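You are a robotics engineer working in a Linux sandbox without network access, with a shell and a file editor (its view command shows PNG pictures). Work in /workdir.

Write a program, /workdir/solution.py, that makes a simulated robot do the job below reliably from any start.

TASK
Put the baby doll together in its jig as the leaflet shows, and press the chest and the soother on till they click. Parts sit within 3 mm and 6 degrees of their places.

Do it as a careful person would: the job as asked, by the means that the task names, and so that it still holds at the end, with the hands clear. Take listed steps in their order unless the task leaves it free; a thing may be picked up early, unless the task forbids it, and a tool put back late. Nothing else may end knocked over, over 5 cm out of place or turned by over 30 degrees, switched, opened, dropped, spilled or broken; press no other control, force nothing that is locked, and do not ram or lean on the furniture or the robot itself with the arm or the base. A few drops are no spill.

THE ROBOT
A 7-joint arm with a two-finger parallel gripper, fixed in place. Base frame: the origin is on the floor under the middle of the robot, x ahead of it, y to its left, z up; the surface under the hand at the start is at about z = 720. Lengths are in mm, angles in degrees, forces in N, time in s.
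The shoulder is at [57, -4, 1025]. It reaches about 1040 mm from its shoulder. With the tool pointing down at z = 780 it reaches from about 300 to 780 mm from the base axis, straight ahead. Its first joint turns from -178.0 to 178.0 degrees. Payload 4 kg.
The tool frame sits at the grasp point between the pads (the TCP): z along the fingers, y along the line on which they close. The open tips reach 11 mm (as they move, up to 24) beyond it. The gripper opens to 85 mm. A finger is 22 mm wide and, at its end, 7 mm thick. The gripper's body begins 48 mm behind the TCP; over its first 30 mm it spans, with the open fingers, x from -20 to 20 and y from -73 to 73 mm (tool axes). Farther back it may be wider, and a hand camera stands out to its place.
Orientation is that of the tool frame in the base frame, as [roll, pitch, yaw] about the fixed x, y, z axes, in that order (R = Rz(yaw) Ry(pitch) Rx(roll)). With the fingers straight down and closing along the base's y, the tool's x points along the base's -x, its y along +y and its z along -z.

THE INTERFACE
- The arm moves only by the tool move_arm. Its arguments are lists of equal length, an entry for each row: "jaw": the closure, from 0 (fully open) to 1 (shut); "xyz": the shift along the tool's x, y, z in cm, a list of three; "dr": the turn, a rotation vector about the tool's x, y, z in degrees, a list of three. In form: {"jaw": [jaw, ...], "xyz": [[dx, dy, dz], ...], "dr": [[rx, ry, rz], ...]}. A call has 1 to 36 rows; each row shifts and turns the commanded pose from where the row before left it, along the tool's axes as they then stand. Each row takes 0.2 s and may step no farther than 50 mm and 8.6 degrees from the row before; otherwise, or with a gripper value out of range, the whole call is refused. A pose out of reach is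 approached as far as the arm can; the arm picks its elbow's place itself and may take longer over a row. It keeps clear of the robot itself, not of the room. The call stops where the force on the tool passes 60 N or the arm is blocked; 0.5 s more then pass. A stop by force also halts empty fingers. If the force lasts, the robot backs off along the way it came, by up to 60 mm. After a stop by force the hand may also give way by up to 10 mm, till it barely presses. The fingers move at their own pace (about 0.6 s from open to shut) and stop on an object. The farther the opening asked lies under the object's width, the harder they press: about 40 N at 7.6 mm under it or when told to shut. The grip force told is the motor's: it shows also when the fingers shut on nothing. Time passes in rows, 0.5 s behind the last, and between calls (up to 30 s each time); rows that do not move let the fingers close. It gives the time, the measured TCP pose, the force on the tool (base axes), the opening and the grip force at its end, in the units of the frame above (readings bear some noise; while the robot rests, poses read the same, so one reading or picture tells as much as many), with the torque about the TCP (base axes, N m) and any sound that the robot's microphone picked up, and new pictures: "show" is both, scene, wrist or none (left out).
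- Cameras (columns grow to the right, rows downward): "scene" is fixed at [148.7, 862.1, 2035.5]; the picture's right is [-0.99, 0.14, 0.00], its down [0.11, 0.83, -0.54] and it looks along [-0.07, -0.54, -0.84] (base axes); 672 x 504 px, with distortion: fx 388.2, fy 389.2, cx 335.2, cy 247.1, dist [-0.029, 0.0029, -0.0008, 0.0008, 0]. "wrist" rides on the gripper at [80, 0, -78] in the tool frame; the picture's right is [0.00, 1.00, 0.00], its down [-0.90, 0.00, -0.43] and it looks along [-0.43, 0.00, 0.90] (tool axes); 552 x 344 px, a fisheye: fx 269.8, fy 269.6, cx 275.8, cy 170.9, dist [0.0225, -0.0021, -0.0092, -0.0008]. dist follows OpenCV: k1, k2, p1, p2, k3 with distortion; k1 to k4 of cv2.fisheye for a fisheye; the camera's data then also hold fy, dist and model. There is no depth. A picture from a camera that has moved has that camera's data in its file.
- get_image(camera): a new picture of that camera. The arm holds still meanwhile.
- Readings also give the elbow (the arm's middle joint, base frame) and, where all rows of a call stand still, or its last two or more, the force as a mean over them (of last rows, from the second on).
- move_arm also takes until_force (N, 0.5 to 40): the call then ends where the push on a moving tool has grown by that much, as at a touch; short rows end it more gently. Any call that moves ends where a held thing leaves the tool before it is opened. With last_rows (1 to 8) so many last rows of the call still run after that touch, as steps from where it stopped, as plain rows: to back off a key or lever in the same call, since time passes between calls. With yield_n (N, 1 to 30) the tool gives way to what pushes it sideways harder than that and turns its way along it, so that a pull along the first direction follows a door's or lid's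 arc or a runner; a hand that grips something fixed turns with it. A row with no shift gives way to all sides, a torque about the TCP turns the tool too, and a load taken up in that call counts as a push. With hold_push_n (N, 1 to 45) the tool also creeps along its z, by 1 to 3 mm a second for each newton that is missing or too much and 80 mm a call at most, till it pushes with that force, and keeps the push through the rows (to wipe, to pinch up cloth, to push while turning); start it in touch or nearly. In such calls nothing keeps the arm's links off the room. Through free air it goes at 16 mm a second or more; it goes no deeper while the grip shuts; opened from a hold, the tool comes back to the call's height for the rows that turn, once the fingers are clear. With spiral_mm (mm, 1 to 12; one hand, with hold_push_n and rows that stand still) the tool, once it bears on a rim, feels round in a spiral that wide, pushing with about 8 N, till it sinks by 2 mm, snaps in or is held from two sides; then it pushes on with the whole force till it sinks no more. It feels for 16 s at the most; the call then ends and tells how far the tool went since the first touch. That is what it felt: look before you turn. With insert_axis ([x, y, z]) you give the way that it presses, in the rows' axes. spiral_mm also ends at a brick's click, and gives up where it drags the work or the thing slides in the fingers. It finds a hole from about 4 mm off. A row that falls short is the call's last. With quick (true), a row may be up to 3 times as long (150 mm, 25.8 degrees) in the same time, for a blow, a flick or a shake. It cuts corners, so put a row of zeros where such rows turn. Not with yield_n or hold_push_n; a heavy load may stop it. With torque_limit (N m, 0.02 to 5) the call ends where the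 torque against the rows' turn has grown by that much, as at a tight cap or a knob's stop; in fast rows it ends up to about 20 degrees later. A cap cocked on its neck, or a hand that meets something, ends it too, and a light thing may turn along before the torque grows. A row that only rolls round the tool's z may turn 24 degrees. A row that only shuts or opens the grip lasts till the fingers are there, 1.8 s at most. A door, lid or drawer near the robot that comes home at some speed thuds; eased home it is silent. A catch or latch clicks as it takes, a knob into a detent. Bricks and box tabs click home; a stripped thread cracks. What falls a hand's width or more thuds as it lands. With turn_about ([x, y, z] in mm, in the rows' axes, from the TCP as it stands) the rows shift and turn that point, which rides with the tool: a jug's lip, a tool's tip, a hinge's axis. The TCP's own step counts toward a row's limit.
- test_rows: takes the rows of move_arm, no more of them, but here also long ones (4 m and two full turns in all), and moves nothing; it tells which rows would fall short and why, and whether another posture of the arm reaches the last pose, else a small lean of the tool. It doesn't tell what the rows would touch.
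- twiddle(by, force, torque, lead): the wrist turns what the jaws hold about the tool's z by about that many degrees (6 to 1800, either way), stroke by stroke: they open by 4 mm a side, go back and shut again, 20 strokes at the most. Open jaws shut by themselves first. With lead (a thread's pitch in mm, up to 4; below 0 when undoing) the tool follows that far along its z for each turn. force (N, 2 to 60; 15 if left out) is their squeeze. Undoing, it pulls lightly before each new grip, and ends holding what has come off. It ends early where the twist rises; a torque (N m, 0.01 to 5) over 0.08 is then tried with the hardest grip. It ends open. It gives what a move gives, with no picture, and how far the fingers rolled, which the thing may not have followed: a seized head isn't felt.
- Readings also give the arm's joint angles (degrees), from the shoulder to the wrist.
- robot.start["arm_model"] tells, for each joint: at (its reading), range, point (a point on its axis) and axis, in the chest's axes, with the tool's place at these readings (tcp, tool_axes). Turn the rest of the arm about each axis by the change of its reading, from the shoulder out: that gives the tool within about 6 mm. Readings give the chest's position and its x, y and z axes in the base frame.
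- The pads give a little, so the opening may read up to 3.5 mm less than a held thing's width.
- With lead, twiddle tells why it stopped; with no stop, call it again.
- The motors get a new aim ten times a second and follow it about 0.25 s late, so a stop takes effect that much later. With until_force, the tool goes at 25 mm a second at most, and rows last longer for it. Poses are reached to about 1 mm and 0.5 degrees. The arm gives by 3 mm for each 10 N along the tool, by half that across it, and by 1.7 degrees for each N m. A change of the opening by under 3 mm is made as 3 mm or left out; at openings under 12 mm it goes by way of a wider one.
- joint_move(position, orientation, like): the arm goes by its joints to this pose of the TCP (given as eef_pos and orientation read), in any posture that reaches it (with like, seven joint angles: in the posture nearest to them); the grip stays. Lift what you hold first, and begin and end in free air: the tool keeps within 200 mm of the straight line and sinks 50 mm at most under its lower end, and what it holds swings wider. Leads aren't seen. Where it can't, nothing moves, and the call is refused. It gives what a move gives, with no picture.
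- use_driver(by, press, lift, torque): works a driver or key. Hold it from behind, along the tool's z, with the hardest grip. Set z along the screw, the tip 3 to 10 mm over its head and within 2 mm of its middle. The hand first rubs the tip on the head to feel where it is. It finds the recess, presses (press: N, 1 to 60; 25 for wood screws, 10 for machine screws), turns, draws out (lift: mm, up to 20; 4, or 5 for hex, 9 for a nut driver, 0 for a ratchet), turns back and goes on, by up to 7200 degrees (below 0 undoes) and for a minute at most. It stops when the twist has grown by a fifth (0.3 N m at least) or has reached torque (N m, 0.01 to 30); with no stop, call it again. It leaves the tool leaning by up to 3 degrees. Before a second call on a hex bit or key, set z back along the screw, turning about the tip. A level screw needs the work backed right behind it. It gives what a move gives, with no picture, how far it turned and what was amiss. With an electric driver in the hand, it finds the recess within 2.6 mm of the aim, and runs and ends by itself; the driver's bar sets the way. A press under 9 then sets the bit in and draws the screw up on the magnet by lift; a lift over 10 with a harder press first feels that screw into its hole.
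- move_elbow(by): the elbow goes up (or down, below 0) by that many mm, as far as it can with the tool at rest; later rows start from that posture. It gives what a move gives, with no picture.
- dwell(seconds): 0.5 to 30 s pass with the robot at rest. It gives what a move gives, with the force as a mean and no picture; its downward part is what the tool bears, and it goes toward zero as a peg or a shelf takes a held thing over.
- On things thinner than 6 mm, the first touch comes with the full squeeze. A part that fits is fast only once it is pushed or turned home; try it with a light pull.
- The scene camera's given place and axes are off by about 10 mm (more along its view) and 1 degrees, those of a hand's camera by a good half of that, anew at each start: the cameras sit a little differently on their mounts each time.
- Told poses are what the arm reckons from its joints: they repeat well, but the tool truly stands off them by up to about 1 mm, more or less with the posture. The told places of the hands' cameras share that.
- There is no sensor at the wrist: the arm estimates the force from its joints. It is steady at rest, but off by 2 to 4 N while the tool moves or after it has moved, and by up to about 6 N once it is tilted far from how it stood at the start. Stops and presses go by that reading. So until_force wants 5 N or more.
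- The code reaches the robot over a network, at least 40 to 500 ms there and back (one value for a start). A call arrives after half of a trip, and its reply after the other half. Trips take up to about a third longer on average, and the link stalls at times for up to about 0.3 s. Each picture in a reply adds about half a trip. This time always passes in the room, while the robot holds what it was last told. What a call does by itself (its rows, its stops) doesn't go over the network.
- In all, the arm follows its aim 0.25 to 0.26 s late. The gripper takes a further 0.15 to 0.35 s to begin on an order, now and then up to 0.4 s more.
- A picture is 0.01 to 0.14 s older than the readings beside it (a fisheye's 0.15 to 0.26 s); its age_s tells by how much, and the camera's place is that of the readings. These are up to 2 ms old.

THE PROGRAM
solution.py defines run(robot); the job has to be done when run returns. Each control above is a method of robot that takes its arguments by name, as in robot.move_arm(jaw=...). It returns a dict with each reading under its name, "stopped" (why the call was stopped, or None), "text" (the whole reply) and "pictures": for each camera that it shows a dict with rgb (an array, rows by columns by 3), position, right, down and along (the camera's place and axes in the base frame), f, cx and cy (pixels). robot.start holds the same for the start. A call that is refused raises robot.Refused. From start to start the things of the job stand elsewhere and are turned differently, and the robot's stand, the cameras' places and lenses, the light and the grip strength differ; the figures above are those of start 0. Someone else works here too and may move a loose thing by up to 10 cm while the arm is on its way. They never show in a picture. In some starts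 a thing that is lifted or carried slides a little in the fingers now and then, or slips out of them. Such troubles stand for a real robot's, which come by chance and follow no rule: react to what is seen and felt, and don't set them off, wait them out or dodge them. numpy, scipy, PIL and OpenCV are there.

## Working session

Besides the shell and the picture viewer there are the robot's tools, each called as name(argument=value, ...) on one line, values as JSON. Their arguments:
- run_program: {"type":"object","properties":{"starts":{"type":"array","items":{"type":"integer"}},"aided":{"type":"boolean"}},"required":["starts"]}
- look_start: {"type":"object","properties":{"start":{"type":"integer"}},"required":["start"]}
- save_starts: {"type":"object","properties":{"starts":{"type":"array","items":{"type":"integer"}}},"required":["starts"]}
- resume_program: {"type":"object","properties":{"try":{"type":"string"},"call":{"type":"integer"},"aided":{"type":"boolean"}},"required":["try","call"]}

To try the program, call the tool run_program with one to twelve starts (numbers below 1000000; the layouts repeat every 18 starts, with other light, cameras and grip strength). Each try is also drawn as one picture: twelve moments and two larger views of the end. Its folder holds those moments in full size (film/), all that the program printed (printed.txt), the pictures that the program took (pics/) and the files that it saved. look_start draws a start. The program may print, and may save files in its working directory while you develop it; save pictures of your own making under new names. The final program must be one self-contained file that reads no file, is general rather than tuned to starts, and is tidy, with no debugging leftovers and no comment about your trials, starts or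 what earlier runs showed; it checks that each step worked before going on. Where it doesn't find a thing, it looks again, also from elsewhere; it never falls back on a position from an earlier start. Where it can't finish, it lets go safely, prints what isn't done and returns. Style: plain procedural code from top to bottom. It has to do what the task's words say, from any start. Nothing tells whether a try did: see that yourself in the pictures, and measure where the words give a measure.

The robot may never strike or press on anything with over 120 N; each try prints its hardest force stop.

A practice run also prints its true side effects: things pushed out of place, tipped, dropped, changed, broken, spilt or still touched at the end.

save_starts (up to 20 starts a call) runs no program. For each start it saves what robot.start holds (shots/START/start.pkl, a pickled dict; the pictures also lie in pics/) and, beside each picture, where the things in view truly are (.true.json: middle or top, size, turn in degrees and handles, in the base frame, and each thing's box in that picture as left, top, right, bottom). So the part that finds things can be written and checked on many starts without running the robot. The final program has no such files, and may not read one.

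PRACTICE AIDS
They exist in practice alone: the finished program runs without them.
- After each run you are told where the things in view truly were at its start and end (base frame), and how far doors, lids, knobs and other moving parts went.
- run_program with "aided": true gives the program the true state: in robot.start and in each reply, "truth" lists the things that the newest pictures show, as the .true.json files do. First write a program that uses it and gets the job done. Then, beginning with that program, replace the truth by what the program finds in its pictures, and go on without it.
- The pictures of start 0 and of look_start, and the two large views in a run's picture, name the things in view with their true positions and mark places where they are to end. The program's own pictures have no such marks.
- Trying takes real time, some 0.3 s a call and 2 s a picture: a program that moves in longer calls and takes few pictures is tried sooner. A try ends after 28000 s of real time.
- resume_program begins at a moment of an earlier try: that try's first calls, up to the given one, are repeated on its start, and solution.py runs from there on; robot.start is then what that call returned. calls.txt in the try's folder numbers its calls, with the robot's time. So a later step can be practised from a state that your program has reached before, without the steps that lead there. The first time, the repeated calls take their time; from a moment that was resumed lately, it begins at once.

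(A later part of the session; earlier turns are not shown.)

View /workdir/m_w0.png

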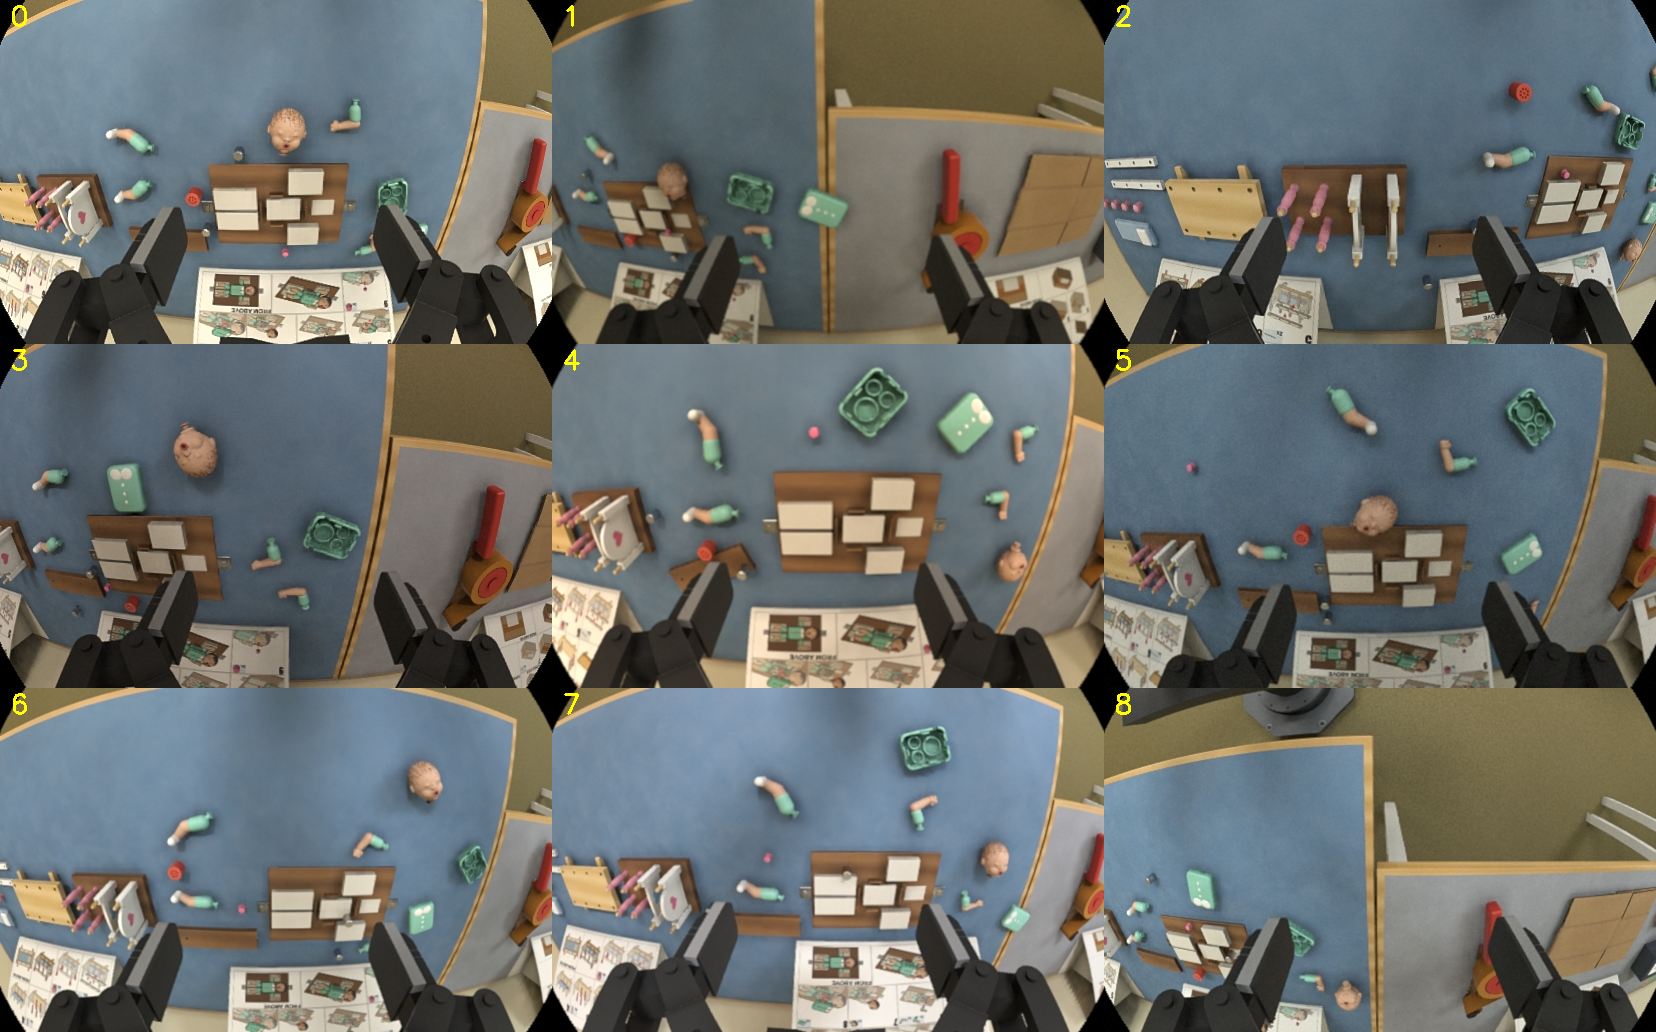

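View /workdir/m_w1.png

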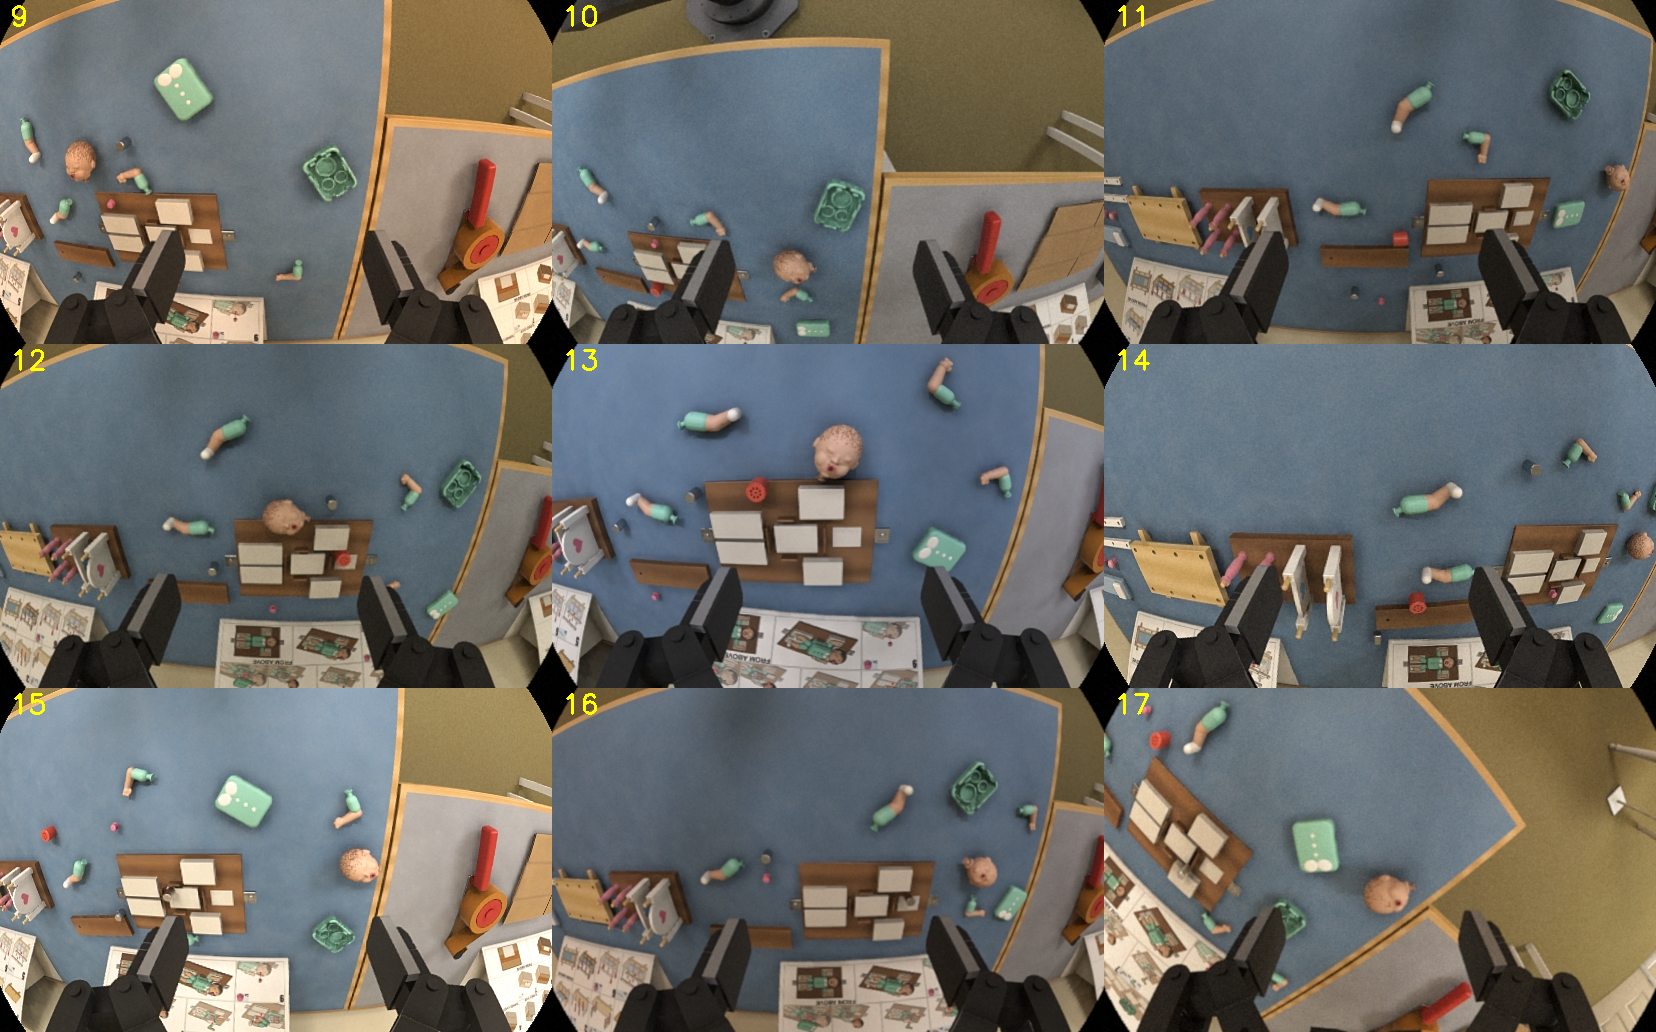

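```bash
cd /workdir; mkdir -p dev; cat > dev/base.py <<'E'
import numpy as np, cv2, pickle, time
from scipy.spatial.transform import Rotation as Rot

CAM_P = np.array([80.0, 0.0, -78.0])
CAM_R = np.array([[0, 1, 0], [-0.902, 0, -0.4317], [-0.4317, 0, 0.902]]).T
DOWN = np.array([[-1.0, 0, 0], [0, 1, 0], [0, 0, -1]])

def rz(a):
    return Rot.from_euler('z', a, degrees=True).as_matrix()
def rot(axis, a):
    axis = np.array(axis, float)
    return Rot.from_rotvec(axis / np.linalg.norm(axis) * a, degrees=True).as_matrix()
def pose(r):
    return np.array(r['eef_pos'], float), Rot.from_euler('xyz', r['orientation'], degrees=True).as_matrix()

S = {}
def init(robot):
    S['robot'] = robot; S['r'] = robot.start; S['jaw'] = 0.0; S['log'] = []
def rows(p0, R0, p1, R1, step=40.0, turn=8.0):
    w = Rot.from_matrix(R0.T @ R1).as_rotvec(degrees=True)
    n = max(1, int(np.ceil(max(np.linalg.norm(p1 - p0) / step, np.linalg.norm(w) / turn))))
    out = []; R = R0
    for i in range(n):
        out.append(((R.T @ (p1 - p0) / n / 10).tolist(), (w / n).tolist()))
        R = R @ Rot.from_rotvec(w / n, degrees=True).as_matrix()
    return out
def go(p, R, jaw=None, show=None, step=40.0, rest=0, **kw):
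    if jaw is not None: S['jaw'] = jaw
    p0, R0 = pose(S['r'])
    rs = rows(p0, R0, np.array(p, float), R, step) + [([0,0,0],[0,0,0])]*rest
    while rs:
        c, rs = rs[:36], rs[36:]
        a = dict(jaw=[S['jaw']] * len(c), xyz=[x[0] for x in c], dr=[x[1] for x in c], **kw)
        if show and not rs: a['show'] = show
        S['r'] = S['robot'].move_arm(**a)
        if S['r']['stopped']: print('STOP', S['r']['stopped']); break
    p1, R1 = pose(S['r'])
    print('go', np.round(p,1), 'err', np.round(p1 - p, 1), np.round(np.degrees(Rot.from_matrix(R1.T @ R).magnitude()), 2), 'F', S['r']['wrist_force'], 'w', S['r']['width'], 'j', S['r']['joint angles'], 't', S['r']['time_s'])
    return S['r']
def snap(tag, cam='wrist'):
    r = S['robot'].get_image(camera=cam)
    d = dict(r['pictures'][cam]); d['tag'] = tag; d['pose'] = pose(S['r']); d['truth'] = r.get('truth'); d['width'] = S['r']['width']
    S['log'].append(d)
    return d
def dump(name='log.pkl'):
    pickle.dump(S['log'], open(name, 'wb'))
def cam_pose(c, Rc):
    """tool pose for camera at c with camera axes Rc (right, down, along as columns)"""
    R = Rc @ CAM_R.T
    u, _, v = np.linalg.svd(R); R = u @ v
    return np.array(c, float) - R @ CAM_P, R
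def look_R(along, right):
    a = np.array(along, float); a /= np.linalg.norm(a)
    r = np.array(right, float); r -= a * (r @ a); r /= np.linalg.norm(r)
    return np.array([r, np.cross(a, r), a]).T
E
cat > dev/e1.py <<'E'
def run(robot):
    init(robot)
    print(robot.start.keys())
    print(robot.start.get('truth'))
    Rc = look_R([0.8,0,-0.6],[0,1,0])
    for y in (0,):
        p,R = cam_pose([660,20,1060],Rc)
        go(p,R,rest=1); print(snap('leaf')['truth'])
    print(S['r']['text'])
    dump()
E
cat dev/base.py dev/e1.py > solution.py
```

```text
(no output)
```

run_program(starts=[0], aided=true)

```text
start 0: the program ran to its end; ended at 3 s after 2 calls; force stops 0; side effects: none; picture: runs/003_start0/film.png
truly, at the start (base frame, mm): doll back middle [642.0, 245.0, 732.0], turned -168.0 degrees; right doll leg middle [518.0, -218.0, 736.0], turned -106.0 degrees; right doll arm middle [487.0, 140.0, 729.0], turned 92.0 degrees; left doll leg middle [620.0, -237.0, 736.0], turned -77.0 degrees; left doll arm middle [752.0, 213.0, 729.0], turned 17.0 degrees; doll head middle [510.0, 47.0, 750.0], turned -9.0 degrees; steel weight middle [702.0, -102.0, 733.0], turned -128.0 degrees; steel weight middle [548.0, -29.0, 733.0], turned 104.0 degrees; voice drum middle [629.0, -115.0, 733.0], turned -13.0 degrees; doll chest middle [749.0, 323.0, 728.0], turned 7.0 degrees; soother middle [764.0, 47.0, 728.0], turned -167.0 degrees
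truly, at the end (base frame, mm): doll back middle [642.0, 245.0, 732.0], turned -168.0 degrees; right doll leg middle [518.0, -218.0, 736.0], turned -106.0 degrees; right doll arm middle [487.0, 140.0, 729.0], turned 92.0 degrees; left doll leg middle [620.0, -237.0, 736.0], turned -77.0 degrees; left doll arm middle [752.0, 213.0, 729.0], turned 17.0 degrees; doll head middle [510.0, 47.0, 750.0], turned -9.0 degrees; steel weight middle [702.0, -102.0, 733.0], turned -128.0 degrees; steel weight middle [548.0, -29.0, 733.0], turned 104.0 degrees; voice drum middle [629.0, -115.0, 733.0], turned -13.0 degrees; doll chest middle [749.0, 323.0, 728.0], turned 7.0 degrees; soother middle [764.0, 47.0, 728.0], turned -167.0 degrees; leaflet middle [919.0, 68.0, 853.0], turned -91.0 degrees; parts holder middle [738.0, -195.0, 726.0], turned -90.0 degrees
[764.0, 47.0, 728.0], 'size': [14.0, 14.0, 16.0], 'yaw': -167.0, 'tilt': 0, 'foot_top_z': [720.0, 736.0]}]
go [ 767.    20.  1027.9] err [ 0.1  1.  -0.7] 0.31 F [-1.0, -1.2, -1.3] w 85.0 j [-19.3, 45.5, -49.3, 61.6, 44.6, 60.7, 153.6] t 2.6
[{'name': 'doll back', 'centre': [642.0, 245.0, 732.0], 'size': [76.0, 58.0, 24.0], 'yaw': -168.0, 'tilt': 0, 'foot_top_z': [720.0, 744.0]}, {'name': 'right doll leg', 'centre': [518.0, -218.0, 736.0], 'size': [88.0, 35.0, 31.0], 'yaw': -106.0, 'tilt': 0, 'foot_top_z': [720.0, 751.0]}, {'name': 'right doll arm', 'centre': [487.0, 140.0, 729.0], 'size': [50.0, 52.0, 18.0], 'yaw': 92.0, 'tilt': 0, 'foot_top_z': [720.0, 738.0]}, {'name': 'left doll leg', 'centre': [620.0, -237.0, 736.0], 'size': [88.0, 35.0, 31.0], 'yaw': -77.0, 'tilt': 0, 'foot_top_z': [720.0, 751.0]}, {'name': 'left doll arm', 'centre': [752.0, 213.0, 729.0], 'size': [50.0, 52.0, 18.0], 'yaw': 17.0, 'tilt': 0, 'foot_top_z':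 [720.0, 738.0]}, {'name': 'doll head', 'centre': [510.0, 47.0, 750.0], 'size': [74.0, 59.0, 59.0], 'yaw': -9.0, 'tilt': 0, 'foot_top_z': [720.0, 779.0]}, {'name': 'steel weight', 'centre': [702.0, -102.0, 733.0], 'size': [16.0, 16.0, 26.0], 'yaw': -128.0, 'tilt': 0, 'foot_top_z': [720.0, 746.0]}, {'name': 'steel weight', 'centre': [548.0, -29.0, 733.0], 'size': [16.0, 16.0, 26.0], 'yaw': 104.0, 'tilt': 0, 'foot_top_z': [720.0, 746.0]}, {'name': 'voice drum', 'centre': [629.0, -115.0, 733.0], 'size': [26.0, 26.0, 26.0], 'yaw': -13.0, 'tilt': 0, 'foot_top_z': [720.0, 746.0]}, {'name': 'doll chest', 'centre': [749.0, 323.0, 728.0], 'size': [76.0, 58.0, 16.0], 'yaw': 7.0, 'tilt': 0, 'foot_top_z': [720.0, 736.0]}, {'name': 'soother', 'centre': [764.0, 47.0, 728.0], 'size': [14.0, 14.0, 16.0], 'yaw': -167.0, 'tilt': 0, 'foot_top_z': [720.0, 736.0]}, {'name': 'leaflet', 'centre': [919.0, 68.0, 853.0], 'size': [420.0, 193.0, 265.0], 'yaw': -91.0, 'tilt': 0, 'foot_top_z': [720.0, 985.0]}, {'name': 'parts holder', 'centre': [738.0, -195.0, 726.0], 'size': [170.0, 50.0, 12.0], 'yaw': -90.0, 'tilt': 0, 'foot_top_z': [720.0, 732.0]}]
time_s: 2.6
eef_pos: [767.1, 21.0, 1027.2]
orientation: [179.9, 27.3, 179.8]
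wrist_force: [-1.0, -1.2, -1.3]
wrist_torque: [0.14, -0.25, 0.12]
width: 85.0
grasp_force: 0.1
joint angles: [-19.3, 45.5, -49.3, 61.6, 44.6, 60.7, 153.6]
elbow: [338.0, -104.9, 1323.0]
joints allow a turn about the tool's z of: [360.0, -30.0]
chest position: [0.1, -0.1, 1024.8]
chest axes: [[1.0, 0.0, 0.0], [0.0, 1.0, 0.0], [0.0, 0.0, 1.0]]
```

```bash
cd /workdir; ls -R runs/003_start0; cat runs/003_start0/calls.txt; python3 -c "
import cv2,glob
f=sorted(glob.glob('runs/003_start0/pics/*wrist.png'))[-1]
im=cv2.imread(f); cv2.imwrite('v.png',cv2.resize(im[::-1,::-1],None,fx=3,fy=3,interpolation=cv2.INTER_CUBIC))"
```

```text
runs/003_start0:
calls.txt
film
film.png
log.pkl
pics
printed.txt
solution.py

runs/003_start0/film:
00_0s.png
01_0s.png
02_0s.png
03_0s.png
04_0s.png
05_0s.png
06_3s.png
07_3s.png
08_3s.png
09_3s.png
10_3s.png
11_3s.png

runs/003_start0/pics:
000_scene.json
000_scene.png
000_wrist.json
000_wrist.png
002_wrist.json
002_wrist.png
1 2.6 s move_arm
2 2.9 s get_image
```

View /workdir/v.png

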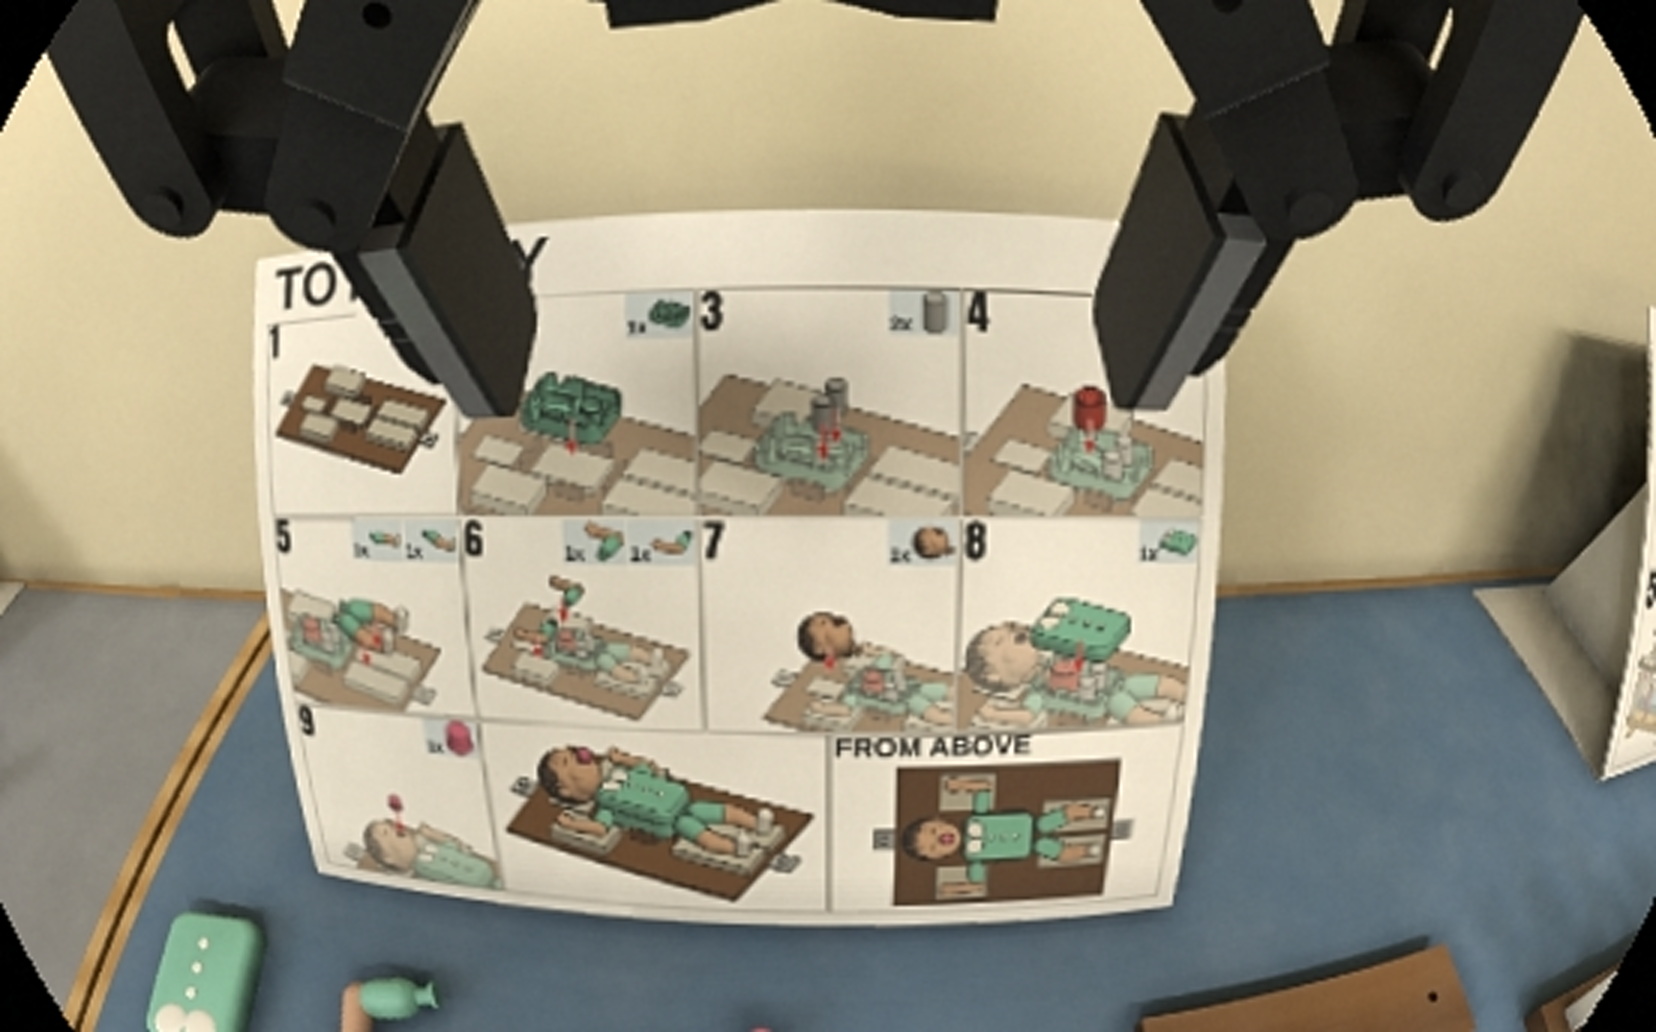

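View /workdir/runs/003_start0/film.png

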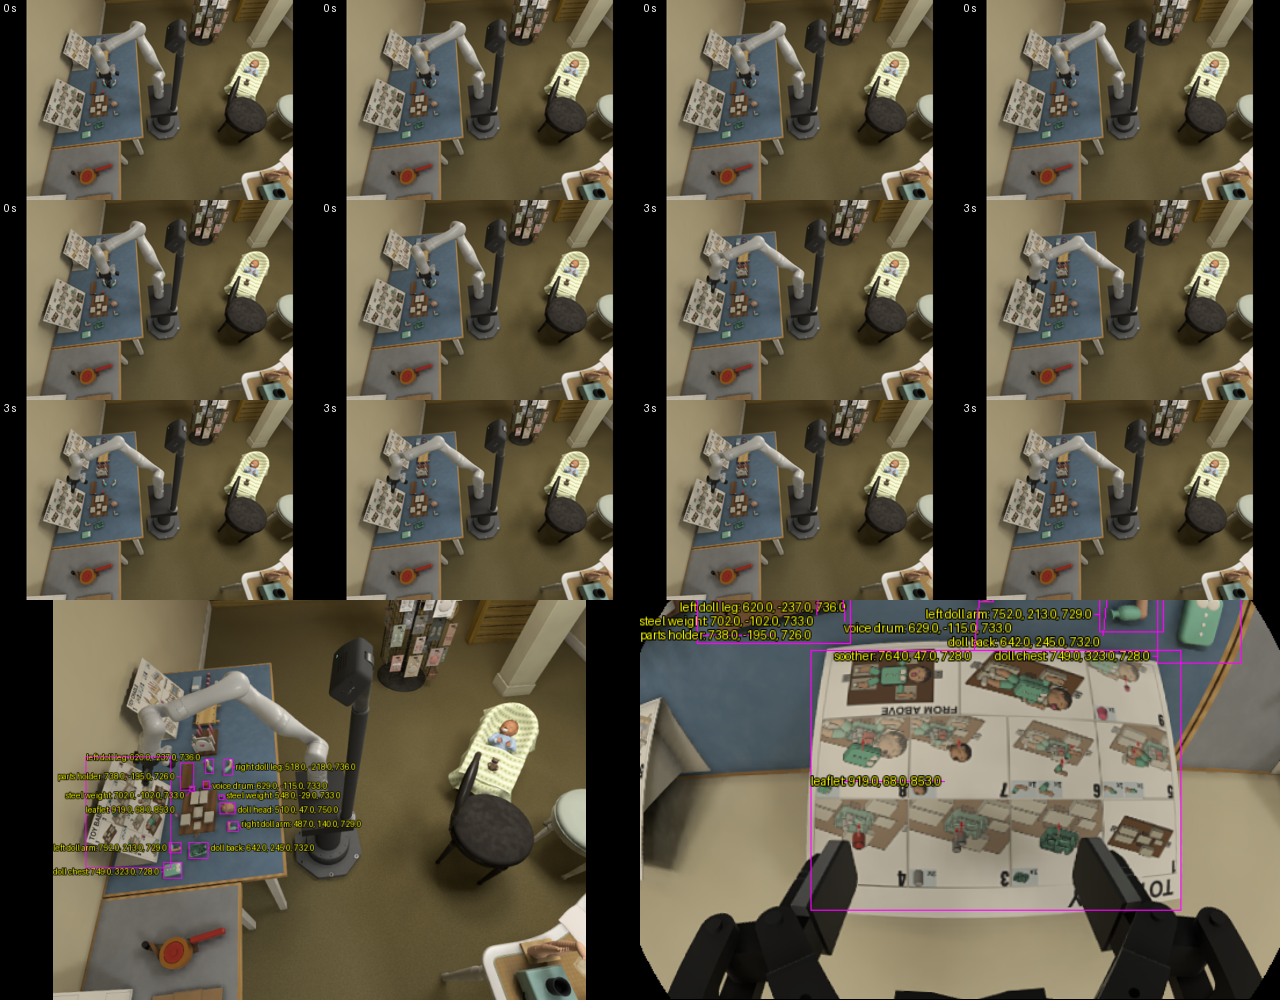

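```bash
cd /workdir; cat > dev/e2.py <<'E'
def run(robot):
    init(robot)
    Rc = look_R([0.85,0,-0.52],[0,1,0])
    n=np.array([-0.89,0,0.454]); up=np.array([0.454,0,0.89]); b=np.array([823,68,720.])
    p,R = cam_pose([660,68,1060],Rc); go(p,R)
    for s,ys in ((215,(-105,105)),(135,(105,-105)),(70,(-130,0,130))):
        for y in ys:
            c=b+up*s+n*155+[0,y,0]
            p,R = cam_pose(c,Rc)
            go(p,R,rest=1); snap('leaf')
    go([640,40,950],DOWN)
    Rv=look_R([0,0,-1],[0,1,0])
    for c in ([650,40,980],[650,40,890],[650,-30,880],[650,110,880]):
        p,R=cam_pose(c,Rv); go(p,R,rest=1); snap('jig')
    for c in ([650,40,800],[610,40,790]):
        go(c,DOWN,rest=1); snap('jig')
    go([610,40,880],DOWN)
    T=robot.start['truth']
    for t in T:
        c=np.array(t['centre']); top=t['foot_top_z'][1]
        p,R=cam_pose([c[0],c[1],900],Rv); go(p,R)
        p,R=cam_pose([c[0],c[1],max(top+135,880)],Rv); go(p,R,rest=1); snap(t['name'])
        p,R=cam_pose([c[0],c[1],920],Rv); go(p,R)
    dump()
E
cat dev/base.py dev/e2.py > solution.py
```

```text
(no output)
```

run_program(starts=[0], aided=true)

```text
start 0: the program ran to its end; ended at 99 s after 73 calls; force stops 0; side effects: none; picture: runs/004_start0/film.png
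truly, at the start (base frame, mm): doll back middle [642.0, 245.0, 732.0], turned -168.0 degrees; right doll leg middle [518.0, -218.0, 736.0], turned -106.0 degrees; right doll arm middle [487.0, 140.0, 729.0], turned 92.0 degrees; left doll leg middle [620.0, -237.0, 736.0], turned -77.0 degrees; left doll arm middle [752.0, 213.0, 729.0], turned 17.0 degrees; doll head middle [510.0, 47.0, 750.0], turned -9.0 degrees; steel weight middle [702.0, -102.0, 733.0], turned -128.0 degrees; steel weight middle [548.0, -29.0, 733.0], turned 104.0 degrees; voice drum middle [629.0, -115.0, 733.0], turned -13.0 degrees; doll chest middle [749.0, 323.0, 728.0], turned 7.0 degrees; soother middle [764.0, 47.0, 728.0], turned -167.0 degrees
truly, at the end (base frame, mm): doll back middle [642.0, 245.0, 732.0], turned -168.0 degrees; right doll leg middle [518.0, -218.0, 736.0], turned -106.0 degrees; right doll arm middle [487.0, 140.0, 729.0], turned 92.0 degrees; left doll leg middle [620.0, -237.0, 736.0], turned -77.0 degrees; left doll arm middle [752.0, 213.0, 729.0], turned 17.0 degrees; doll head middle [510.0, 47.0, 750.0], turned -9.0 degrees; steel weight middle [548.0, -29.0, 733.0], turned 104.0 degrees; voice drum middle [629.0, -115.0, 733.0], turned -13.0 degrees; doll chest middle [749.0, 323.0, 728.0], turned 7.0 degrees; soother middle [764.0, 47.0, 728.0], turned -167.0 degrees; parts holder middle [738.0, -195.0, 726.0], turned -90.0 degrees; leaflet middle [919.0, 68.0, 853.0], turned -91.0 degrees; headboard middle [648.0, -345.0, 773.0], turned -90.0 degrees; footboard middle [648.0, -395.0, 773.0], turned -90.0 degrees; peg holder middle [648.0, -416.0, 728.0], turned -90.0 degrees; spindle middle [678.0, -445.0, 767.0], turned -90.0 degrees
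 [0.5, 0.9, -0.2] w 85.0 j [-11.7, 86.4, -88.6, 16.0, 86.1, 117.1, 174.9] t 69.4
go [548.5  47.  795.1] err [ 0.  -0.4  1.3] 0.08 F [1.1, -0.9, 1.2] w 85.0 j [-20.7, 79.7, -76.9, 62.6, 58.3, 102.9, 139.3] t 71.5
go [548.5  47.  809.1] err [ 0.4  1.1 -0.6] 0.22 F [0.4, 1.0, -0.4] w 85.0 j [-20.2, 78.8, -77.0, 61.6, 57.4, 104.1, 139.5] t 72.8
go [548.5  47.  815.1] err [ 0.3 -0.7 -0.1] 0.25 F [1.3, -0.2, -0.9] w 85.0 j [-20.4, 78.2, -77.1, 61.6, 57.0, 104.6, 139.6] t 74.3
go [ 740.5 -102.   795.1] err [-84.5  63.3   8.6] 0.33 F [0.7, -0.2, 0.5] w 85.0 j [-6.8, 85.5, -79.4, 10.6, 77.1, 117.7, 175.7] t 76.7
go [ 740.5 -102.   776.1] err [-84.1  61.5  25.8] 0.84 F [0.9, -1.6, 0.1] w 85.0 j [-7.8, 85.4, -79.6, 12.9, 76.8, 116.9, 174.4] t 77.8
go [ 740.5 -102.   815.1] err [-82.8  61.5 -12.8] 0.8 F [1.1, -0.8, 0.4] w 85.0 j [-7.2, 85.5, -79.4, 11.2, 77.0, 117.1, 175.5] t 79.3
go [586.5 -29.  795.1] err [ 0.3 -0.5 -0.8] 0.18 F [1.0, -1.2, -0.1] w 85.0 j [-22.9, 82.3, -78.8, 50.6, 65.2, 109.0, 151.8] t 81.7
go [586.5 -29.  776.1] err [-0.4 -0.3  1. ] 0.28 F [0.1, -0.3, -1.4] w 85.0 j [-23.1, 83.4, -77.9, 51.3, 65.6, 107.4, 151.8] t 83.7
go [586.5 -29.  815.1] err [ 0.1  0.3 -0.4] 0.25 F [-0.3, 1.0, -0.4] w 85.0 j [-22.2, 79.3, -75.3, 49.3, 61.0, 109.3, 153.3] t 85.2
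go [ 667.5 -115.   795.1] err [-24.3  25.1   6.3] 0.2 F [1.1, 0.2, 0.4] w 85.0 j [-14.5, 85.5, -82.7, 19.0, 79.5, 117.2, 175.1] t 87.6
go [ 667.5 -115.   776.1] err [-23.7  22.8  21.9] 0.2 F [-1.0, 0.6, -0.4] w 85.0 j [-14.3, 85.8, -82.5, 18.2, 79.6, 117.0, 175.7] t 88.6
go [ 667.5 -115.   815.1] err [-22.7  21.9 -15.7] 0.2 F [-1.2, 0.9, 0.0] w 85.0 j [-14.0, 85.7, -82.3, 17.2, 79.8, 117.2, 176.5] t 90.1
go [787.5 323.  795.1] err [-131.9 -377.7    3.5] 0.64 F [1.7, -0.2, 1.3] w 85.0 j [-8.6, 85.9, -81.1, 12.1, 79.1, 117.1, 176.2] t 91.4
go [787.5 323.  775.1] err [-126.1 -355.    22.2] 1.14 F [0.9, 0.7, 0.8] w 85.0 j [-5.4, 86.7, -88.5, 8.9, 86.6, 117.5, 175.8] t 92.6
go [787.5 323.  815.1] err [-123.7 -345.1  -17.4] 1.36 F [-0.2, -0.2, -0.7] w 85.0 j [-3.5, 86.6, -88.2, 6.3, 86.7, 117.5, 176.5] t 94.2
go [802.5  47.  795.1] err [-137.5  -68.1    2.2] 1.84 F [-1.0, -1.2, 0.0] w 85.0 j [-4.6, 86.5, -88.5, 9.0, 86.2, 117.0, 174.7] t 95.3
go [802.5  47.  775.1] err [-136.5  -66.2   21.8] 1.75 F [-0.2, -0.3, 0.0] w 85.0 j [-3.6, 86.6, -88.2, 7.0, 86.4, 117.0, 175.8] t 96.3
go [802.5  47.  815.1] err [-134.6  -65.8  -18.5] 2.23 F [0.2, 0.4, -1.0] w 85.0 j [-3.5, 87.1, -99.7, 7.5, 97.7, 117.5, 175.3] t 98.5
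```

```bash
cd /workdir; cat runs/004_start0/printed.txt | cut -c1-170 | head -40; cat > dev/view.py <<'E'
import pickle,sys,cv2,numpy as np
def mont(ims,cols,name,fx=1.0):
    ims=[cv2.resize(i,None,fx=fx,fy=fx,interpolation=cv2.INTER_CUBIC) for i in ims]
    h=max(i.shape[0] for i in ims); w=max(i.shape[1] for i in ims)
    ims=[cv2.copyMakeBorder(i,0,h-i.shape[0],0,w-i.shape[1],0) for i in ims]
    while len(ims)%cols: ims.append(np.zeros_like(ims[0]))
    cv2.imwrite(name,np.vstack([np.hstack(ims[i:i+cols]) for i in range(0,len(ims),cols)]))
E
python3 -c "
import sys; sys.path.insert(0,'dev')
from view import *
L=pickle.load(open('runs/004_start0/log.pkl','rb'))
I=[d['rgb'][::-1,::-1,::-1].copy() for d in L]
mont(I[:4],2,'v1.png',1.7); mont(I[4:7],2,'v2.png',1.7); mont(I[7:13],2,'v3.png',1.5); mont(I[13:],3,'v4.png',1.1)
"
```

```text
go [ 769.6   68.  1038.1] err [0.4 0.6 0.2] 0.26 F [-0.3, -0.2, -0.8] w 85.0 j [-15.6, 42.6, -47.5, 67.2, 48.3, 53.8, 145.1] t 2.4
go [892.2 -37.  959.8] err [-0.1 -1.  -0.1] 0.3 F [-1.7, 0.4, -0.2] w 85.0 j [-15.3, 62.9, -47.0, 38.1, 48.2, 57.0, 166.3] t 4.6
go [892.2 173.  959.8] err [-0.5  1.1  0.5] 0.42 F [-1.3, 0.2, 0.1] w 85.0 j [6.6, 65.5, -41.4, 28.4, 52.4, 62.4, 151.6] t 7.5
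go [855.9 173.  888.6] err [-0.2 -0.8 -0.2] 0.25 F [-0.8, 0.0, -2.0] w 85.0 j [1.7, 62.6, -39.2, 50.9, 57.6, 49.3, 137.2] t 9.6
go [855.9 -37.  888.6] err [ 0.4  0.  -0. ] 0.25 F [-0.8, 0.8, 1.9] w 85.0 j [-20.4, 61.2, -44.3, 57.9, 53.2, 43.2, 154.9] t 12.6
go [826.4 -62.  830.8] err [-0.1  0.4 -0.1] 0.35 F [-1.4, 0.2, -0.5] w 85.0 j [-24.3, 61.4, -40.5, 69.5, 59.3, 32.4, 147.4] t 14.6
go [826.4  68.  830.8] err [ 0.1 -0.4  0.1] 0.25 F [-1.0, -0.1, -0.5] w 85.0 j [-9.4, 59.7, -34.3, 69.3, 61.3, 33.8, 132.9] t 17.1
go [826.4 198.  830.8] err [-0.1  0.6 -0.4] 0.45 F [-1.4, -0.9, -1.7] w 85.0 j [5.0, 62.5, -32.2, 60.4, 60.1, 41.1, 126.6] t 19.7
go [640  40 950] err [-0.4  1.  -0.5] 0.3 F [-1.1, 2.0, 0.4] w 85.0 j [-16.8, 49.7, -49.1, 62.6, 35.7, 81.8, 153.9] t 23.2
go [688.5  40.  875.1] err [-13.4  -0.9  20.7] 7.08 F [0.3, 0.7, -0.5] w 85.0 j [1.0, 75.2, -41.4, 7.8, 38.0, 117.3, 173.0] t 26.0
go [688.5  40.  785.1] err [-12.2  -0.7 102.3] 6.68 F [1.5, -1.4, 1.2] w 85.0 j [2.3, 76.1, -21.5, 5.0, 19.5, 118.0, 175.7] t 28.2
go [688.5 -30.  775.1] err [-12.   63.9 104.4] 6.18 F [-0.3, 0.8, -1.9] w 85.0 j [2.0, 77.4, -21.3, 3.6, 19.6, 118.6, 176.4] t 30.1
go [688.5 110.  775.1] err [-12.1 -76.3 104.5] 6.18 F [-0.2, 0.7, -1.9] w 85.0 j [2.0, 77.4, -21.3, 3.6, 19.6, 118.6, 176.4] t 31.7
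go [650  40 800] err [-0.2  0.4  0. ] 0.2 F [-0.8, 0.3, 0.9] w 85.0 j [-13.7, 57.7, -37.3, 71.5, 35.5, 62.0, 153.2] t 34.7
go [610  40 790] err [ 0.  -0.6  0.7] 0.32 F [-1.9, -0.5, -1.9] w 85.0 j [-15.6, 54.6, -37.1, 81.3, 36.0, 56.5, 149.9] t 36.7
go [610  40 880] err [ 0.1  0.5 -1.4] 0.0 F [0.4, 0.4, 0.2] w 85.0 j [-16.8, 48.0, -40.7, 76.9, 31.9, 66.7, 153.0] t 39.3
go [680.5 245.  795.1] err [-18.3 -49.8  21. ] 6.58 F [0.5, -1.3, 0.1] w 85.0 j [14.8, 82.9, -35.0, 3.2, 29.1, 112.7, 161.9] t 42.9
go [680.5 245.  775.1] err [-18.4 -49.8  40.9] 6.58 F [0.5, -1.4, 0.1] w 85.0 j [14.8, 82.9, -35.0, 3.2, 29.1, 112.7, 161.9] t 43.9
go [680.5 245.  815.1] err [-18.4 -48.4  -0. ] 6.48 F [-0.4, -0.6, 0.7] w 85.0 j [15.2, 83.3, -35.0, 2.2, 29.2, 113.1, 162.1] t 45.5
go [ 556.5 -218.   795.1] err [ 1.2  0.7 -0.9] 0.37 F [0.2, -0.4, -1.0] w 85.0 j [-36.2, 76.0, -59.7, 48.1, 56.5, 103.6, 175.4] t 49.8
go [ 556.5 -218.   781.1] err [-0.9 -1.3 -0.4] 0.38 F [-0.1, 0.6, -0.3] w 85.0 j [-36.3, 77.0, -58.9, 48.2, 56.7, 102.7, 175.1] t 51.8
go [ 556.5 -218.   815.1] err [-0.5  0.4 -0.4] 0.31 F [0.3, -0.1, 0.1] w 85.0 j [-36.2, 74.0, -59.3, 48.2, 55.4, 104.9, 175.7] t 53.3
go [525.5 140.  795.1] err [ 1.1  0.1 -0.3] 0.36 F [1.3, -1.1, -0.6] w 85.0 j [-10.4, 73.2, -63.3, 64.7, 44.4, 92.9, 135.4] t 56.0
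go [525.5 140.  775.1] err [ 0.3 -0.4  0.7] 0.48 F [1.5, -0.4, 0.4] w 85.0 j [-11.2, 75.2, -63.8, 65.5, 45.9, 91.3, 135.4] t 57.4
go [525.5 140.  815.1] err [-0.3  0.1 -0.3] 0.1 F [0.0, 0.1, -0.9] w 85.0 j [-10.9, 71.8, -64.6, 64.7, 43.7, 94.5, 135.1] t 59.0
go [ 658.5 -237.   795.1] err [-32.9  92.3   5.8] 0.38 F [1.0, 0.6, -1.2] w 85.0 j [-21.9, 85.8, -86.7, 26.1, 83.5, 117.5, 175.6] t 62.7
go [ 658.5 -237.   781.1] err [-33.   89.   18.6] 0.71 F [1.6, 1.8, 0.3] w 85.0 j [-22.4, 85.8, -86.6, 26.6, 83.3, 117.1, 175.3] t 63.8
go [ 658.5 -237.   815.1] err [-33.4  86.7 -15.3] 0.66 F [1.0, 1.2, -0.4] w 85.0 j [-22.5, 85.8, -86.5, 26.3, 83.3, 117.1, 175.6] t 65.3
go [790.5 213.  795.1] err [-146.2 -317.1    4.2] 1.17 F [0.1, 1.5, -0.3] w 85.0 j [-16.0, 85.8, -85.1, 20.2, 82.5, 116.8, 175.0] t 66.5
go [790.5 213.  775.1] err [-139.6 -299.3   22.4] 1.17 F [-0.4, -0.1, -1.4] w 85.0 j [-12.8, 86.6, -88.8, 16.2, 86.6, 117.5, 175.8] t 67.8
go [790.5 213.  815.1] err [-135.5 -287.9  -16.9] 1.7 F [0.5, 0.9, -0.2] w 85.0 j [-11.7, 86.4, -88.6, 16.0, 86.1, 117.1, 174.9] t 69.4
go [548.5  47.  795.1] err [ 0.  -0.4  1.3] 0.08 F [1.1, -0.9, 1.2] w 85.0 j [-20.7, 79.7, -76.9, 62.6, 58.3, 102.9, 139.3] t 71.5
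go [548.5  47.  809.1] err [ 0.4  1.1 -0.6] 0.22 F [0.4, 1.0, -0.4] w 85.0 j [-20.2, 78.8, -77.0, 61.6, 57.4, 104.1, 139.5] t 72.8
go [548.5  47.  815.1] err [ 0.3 -0.7 -0.1] 0.25 F [1.3, -0.2, -0.9] w 85.0 j [-20.4, 78.2, -77.1, 61.6, 57.0, 104.6, 139.6] t 74.3
go [ 740.5 -102.   795.1] err [-84.5  63.3   8.6] 0.33 F [0.7, -0.2, 0.5] w 85.0 j [-6.8, 85.5, -79.4, 10.6, 77.1, 117.7, 175.7] t 76.7
go [ 740.5 -102.   776.1] err [-84.1  61.5  25.8] 0.84 F [0.9, -1.6, 0.1] w 85.0 j [-7.8, 85.4, -79.6, 12.9, 76.8, 116.9, 174.4] t 77.8
go [ 740.5 -102.   815.1] err [-82.8  61.5 -12.8] 0.8 F [1.1, -0.8, 0.4] w 85.0 j [-7.2, 85.5, -79.4, 11.2, 77.0, 117.1, 175.5] t 79.3
go [586.5 -29.  795.1] err [ 0.3 -0.5 -0.8] 0.18 F [1.0, -1.2, -0.1] w 85.0 j [-22.9, 82.3, -78.8, 50.6, 65.2, 109.0, 151.8] t 81.7
go [586.5 -29.  776.1] err [-0.4 -0.3  1. ] 0.28 F [0.1, -0.3, -1.4] w 85.0 j [-23.1, 83.4, -77.9, 51.3, 65.6, 107.4, 151.8] t 83.7
go [586.5 -29.  815.1] err [ 0.1  0.3 -0.4] 0.25 F [-0.3, 1.0, -0.4] w 85.0 j [-22.2, 79.3, -75.3, 49.3, 61.0, 109.3, 153.3] t 85.2
```

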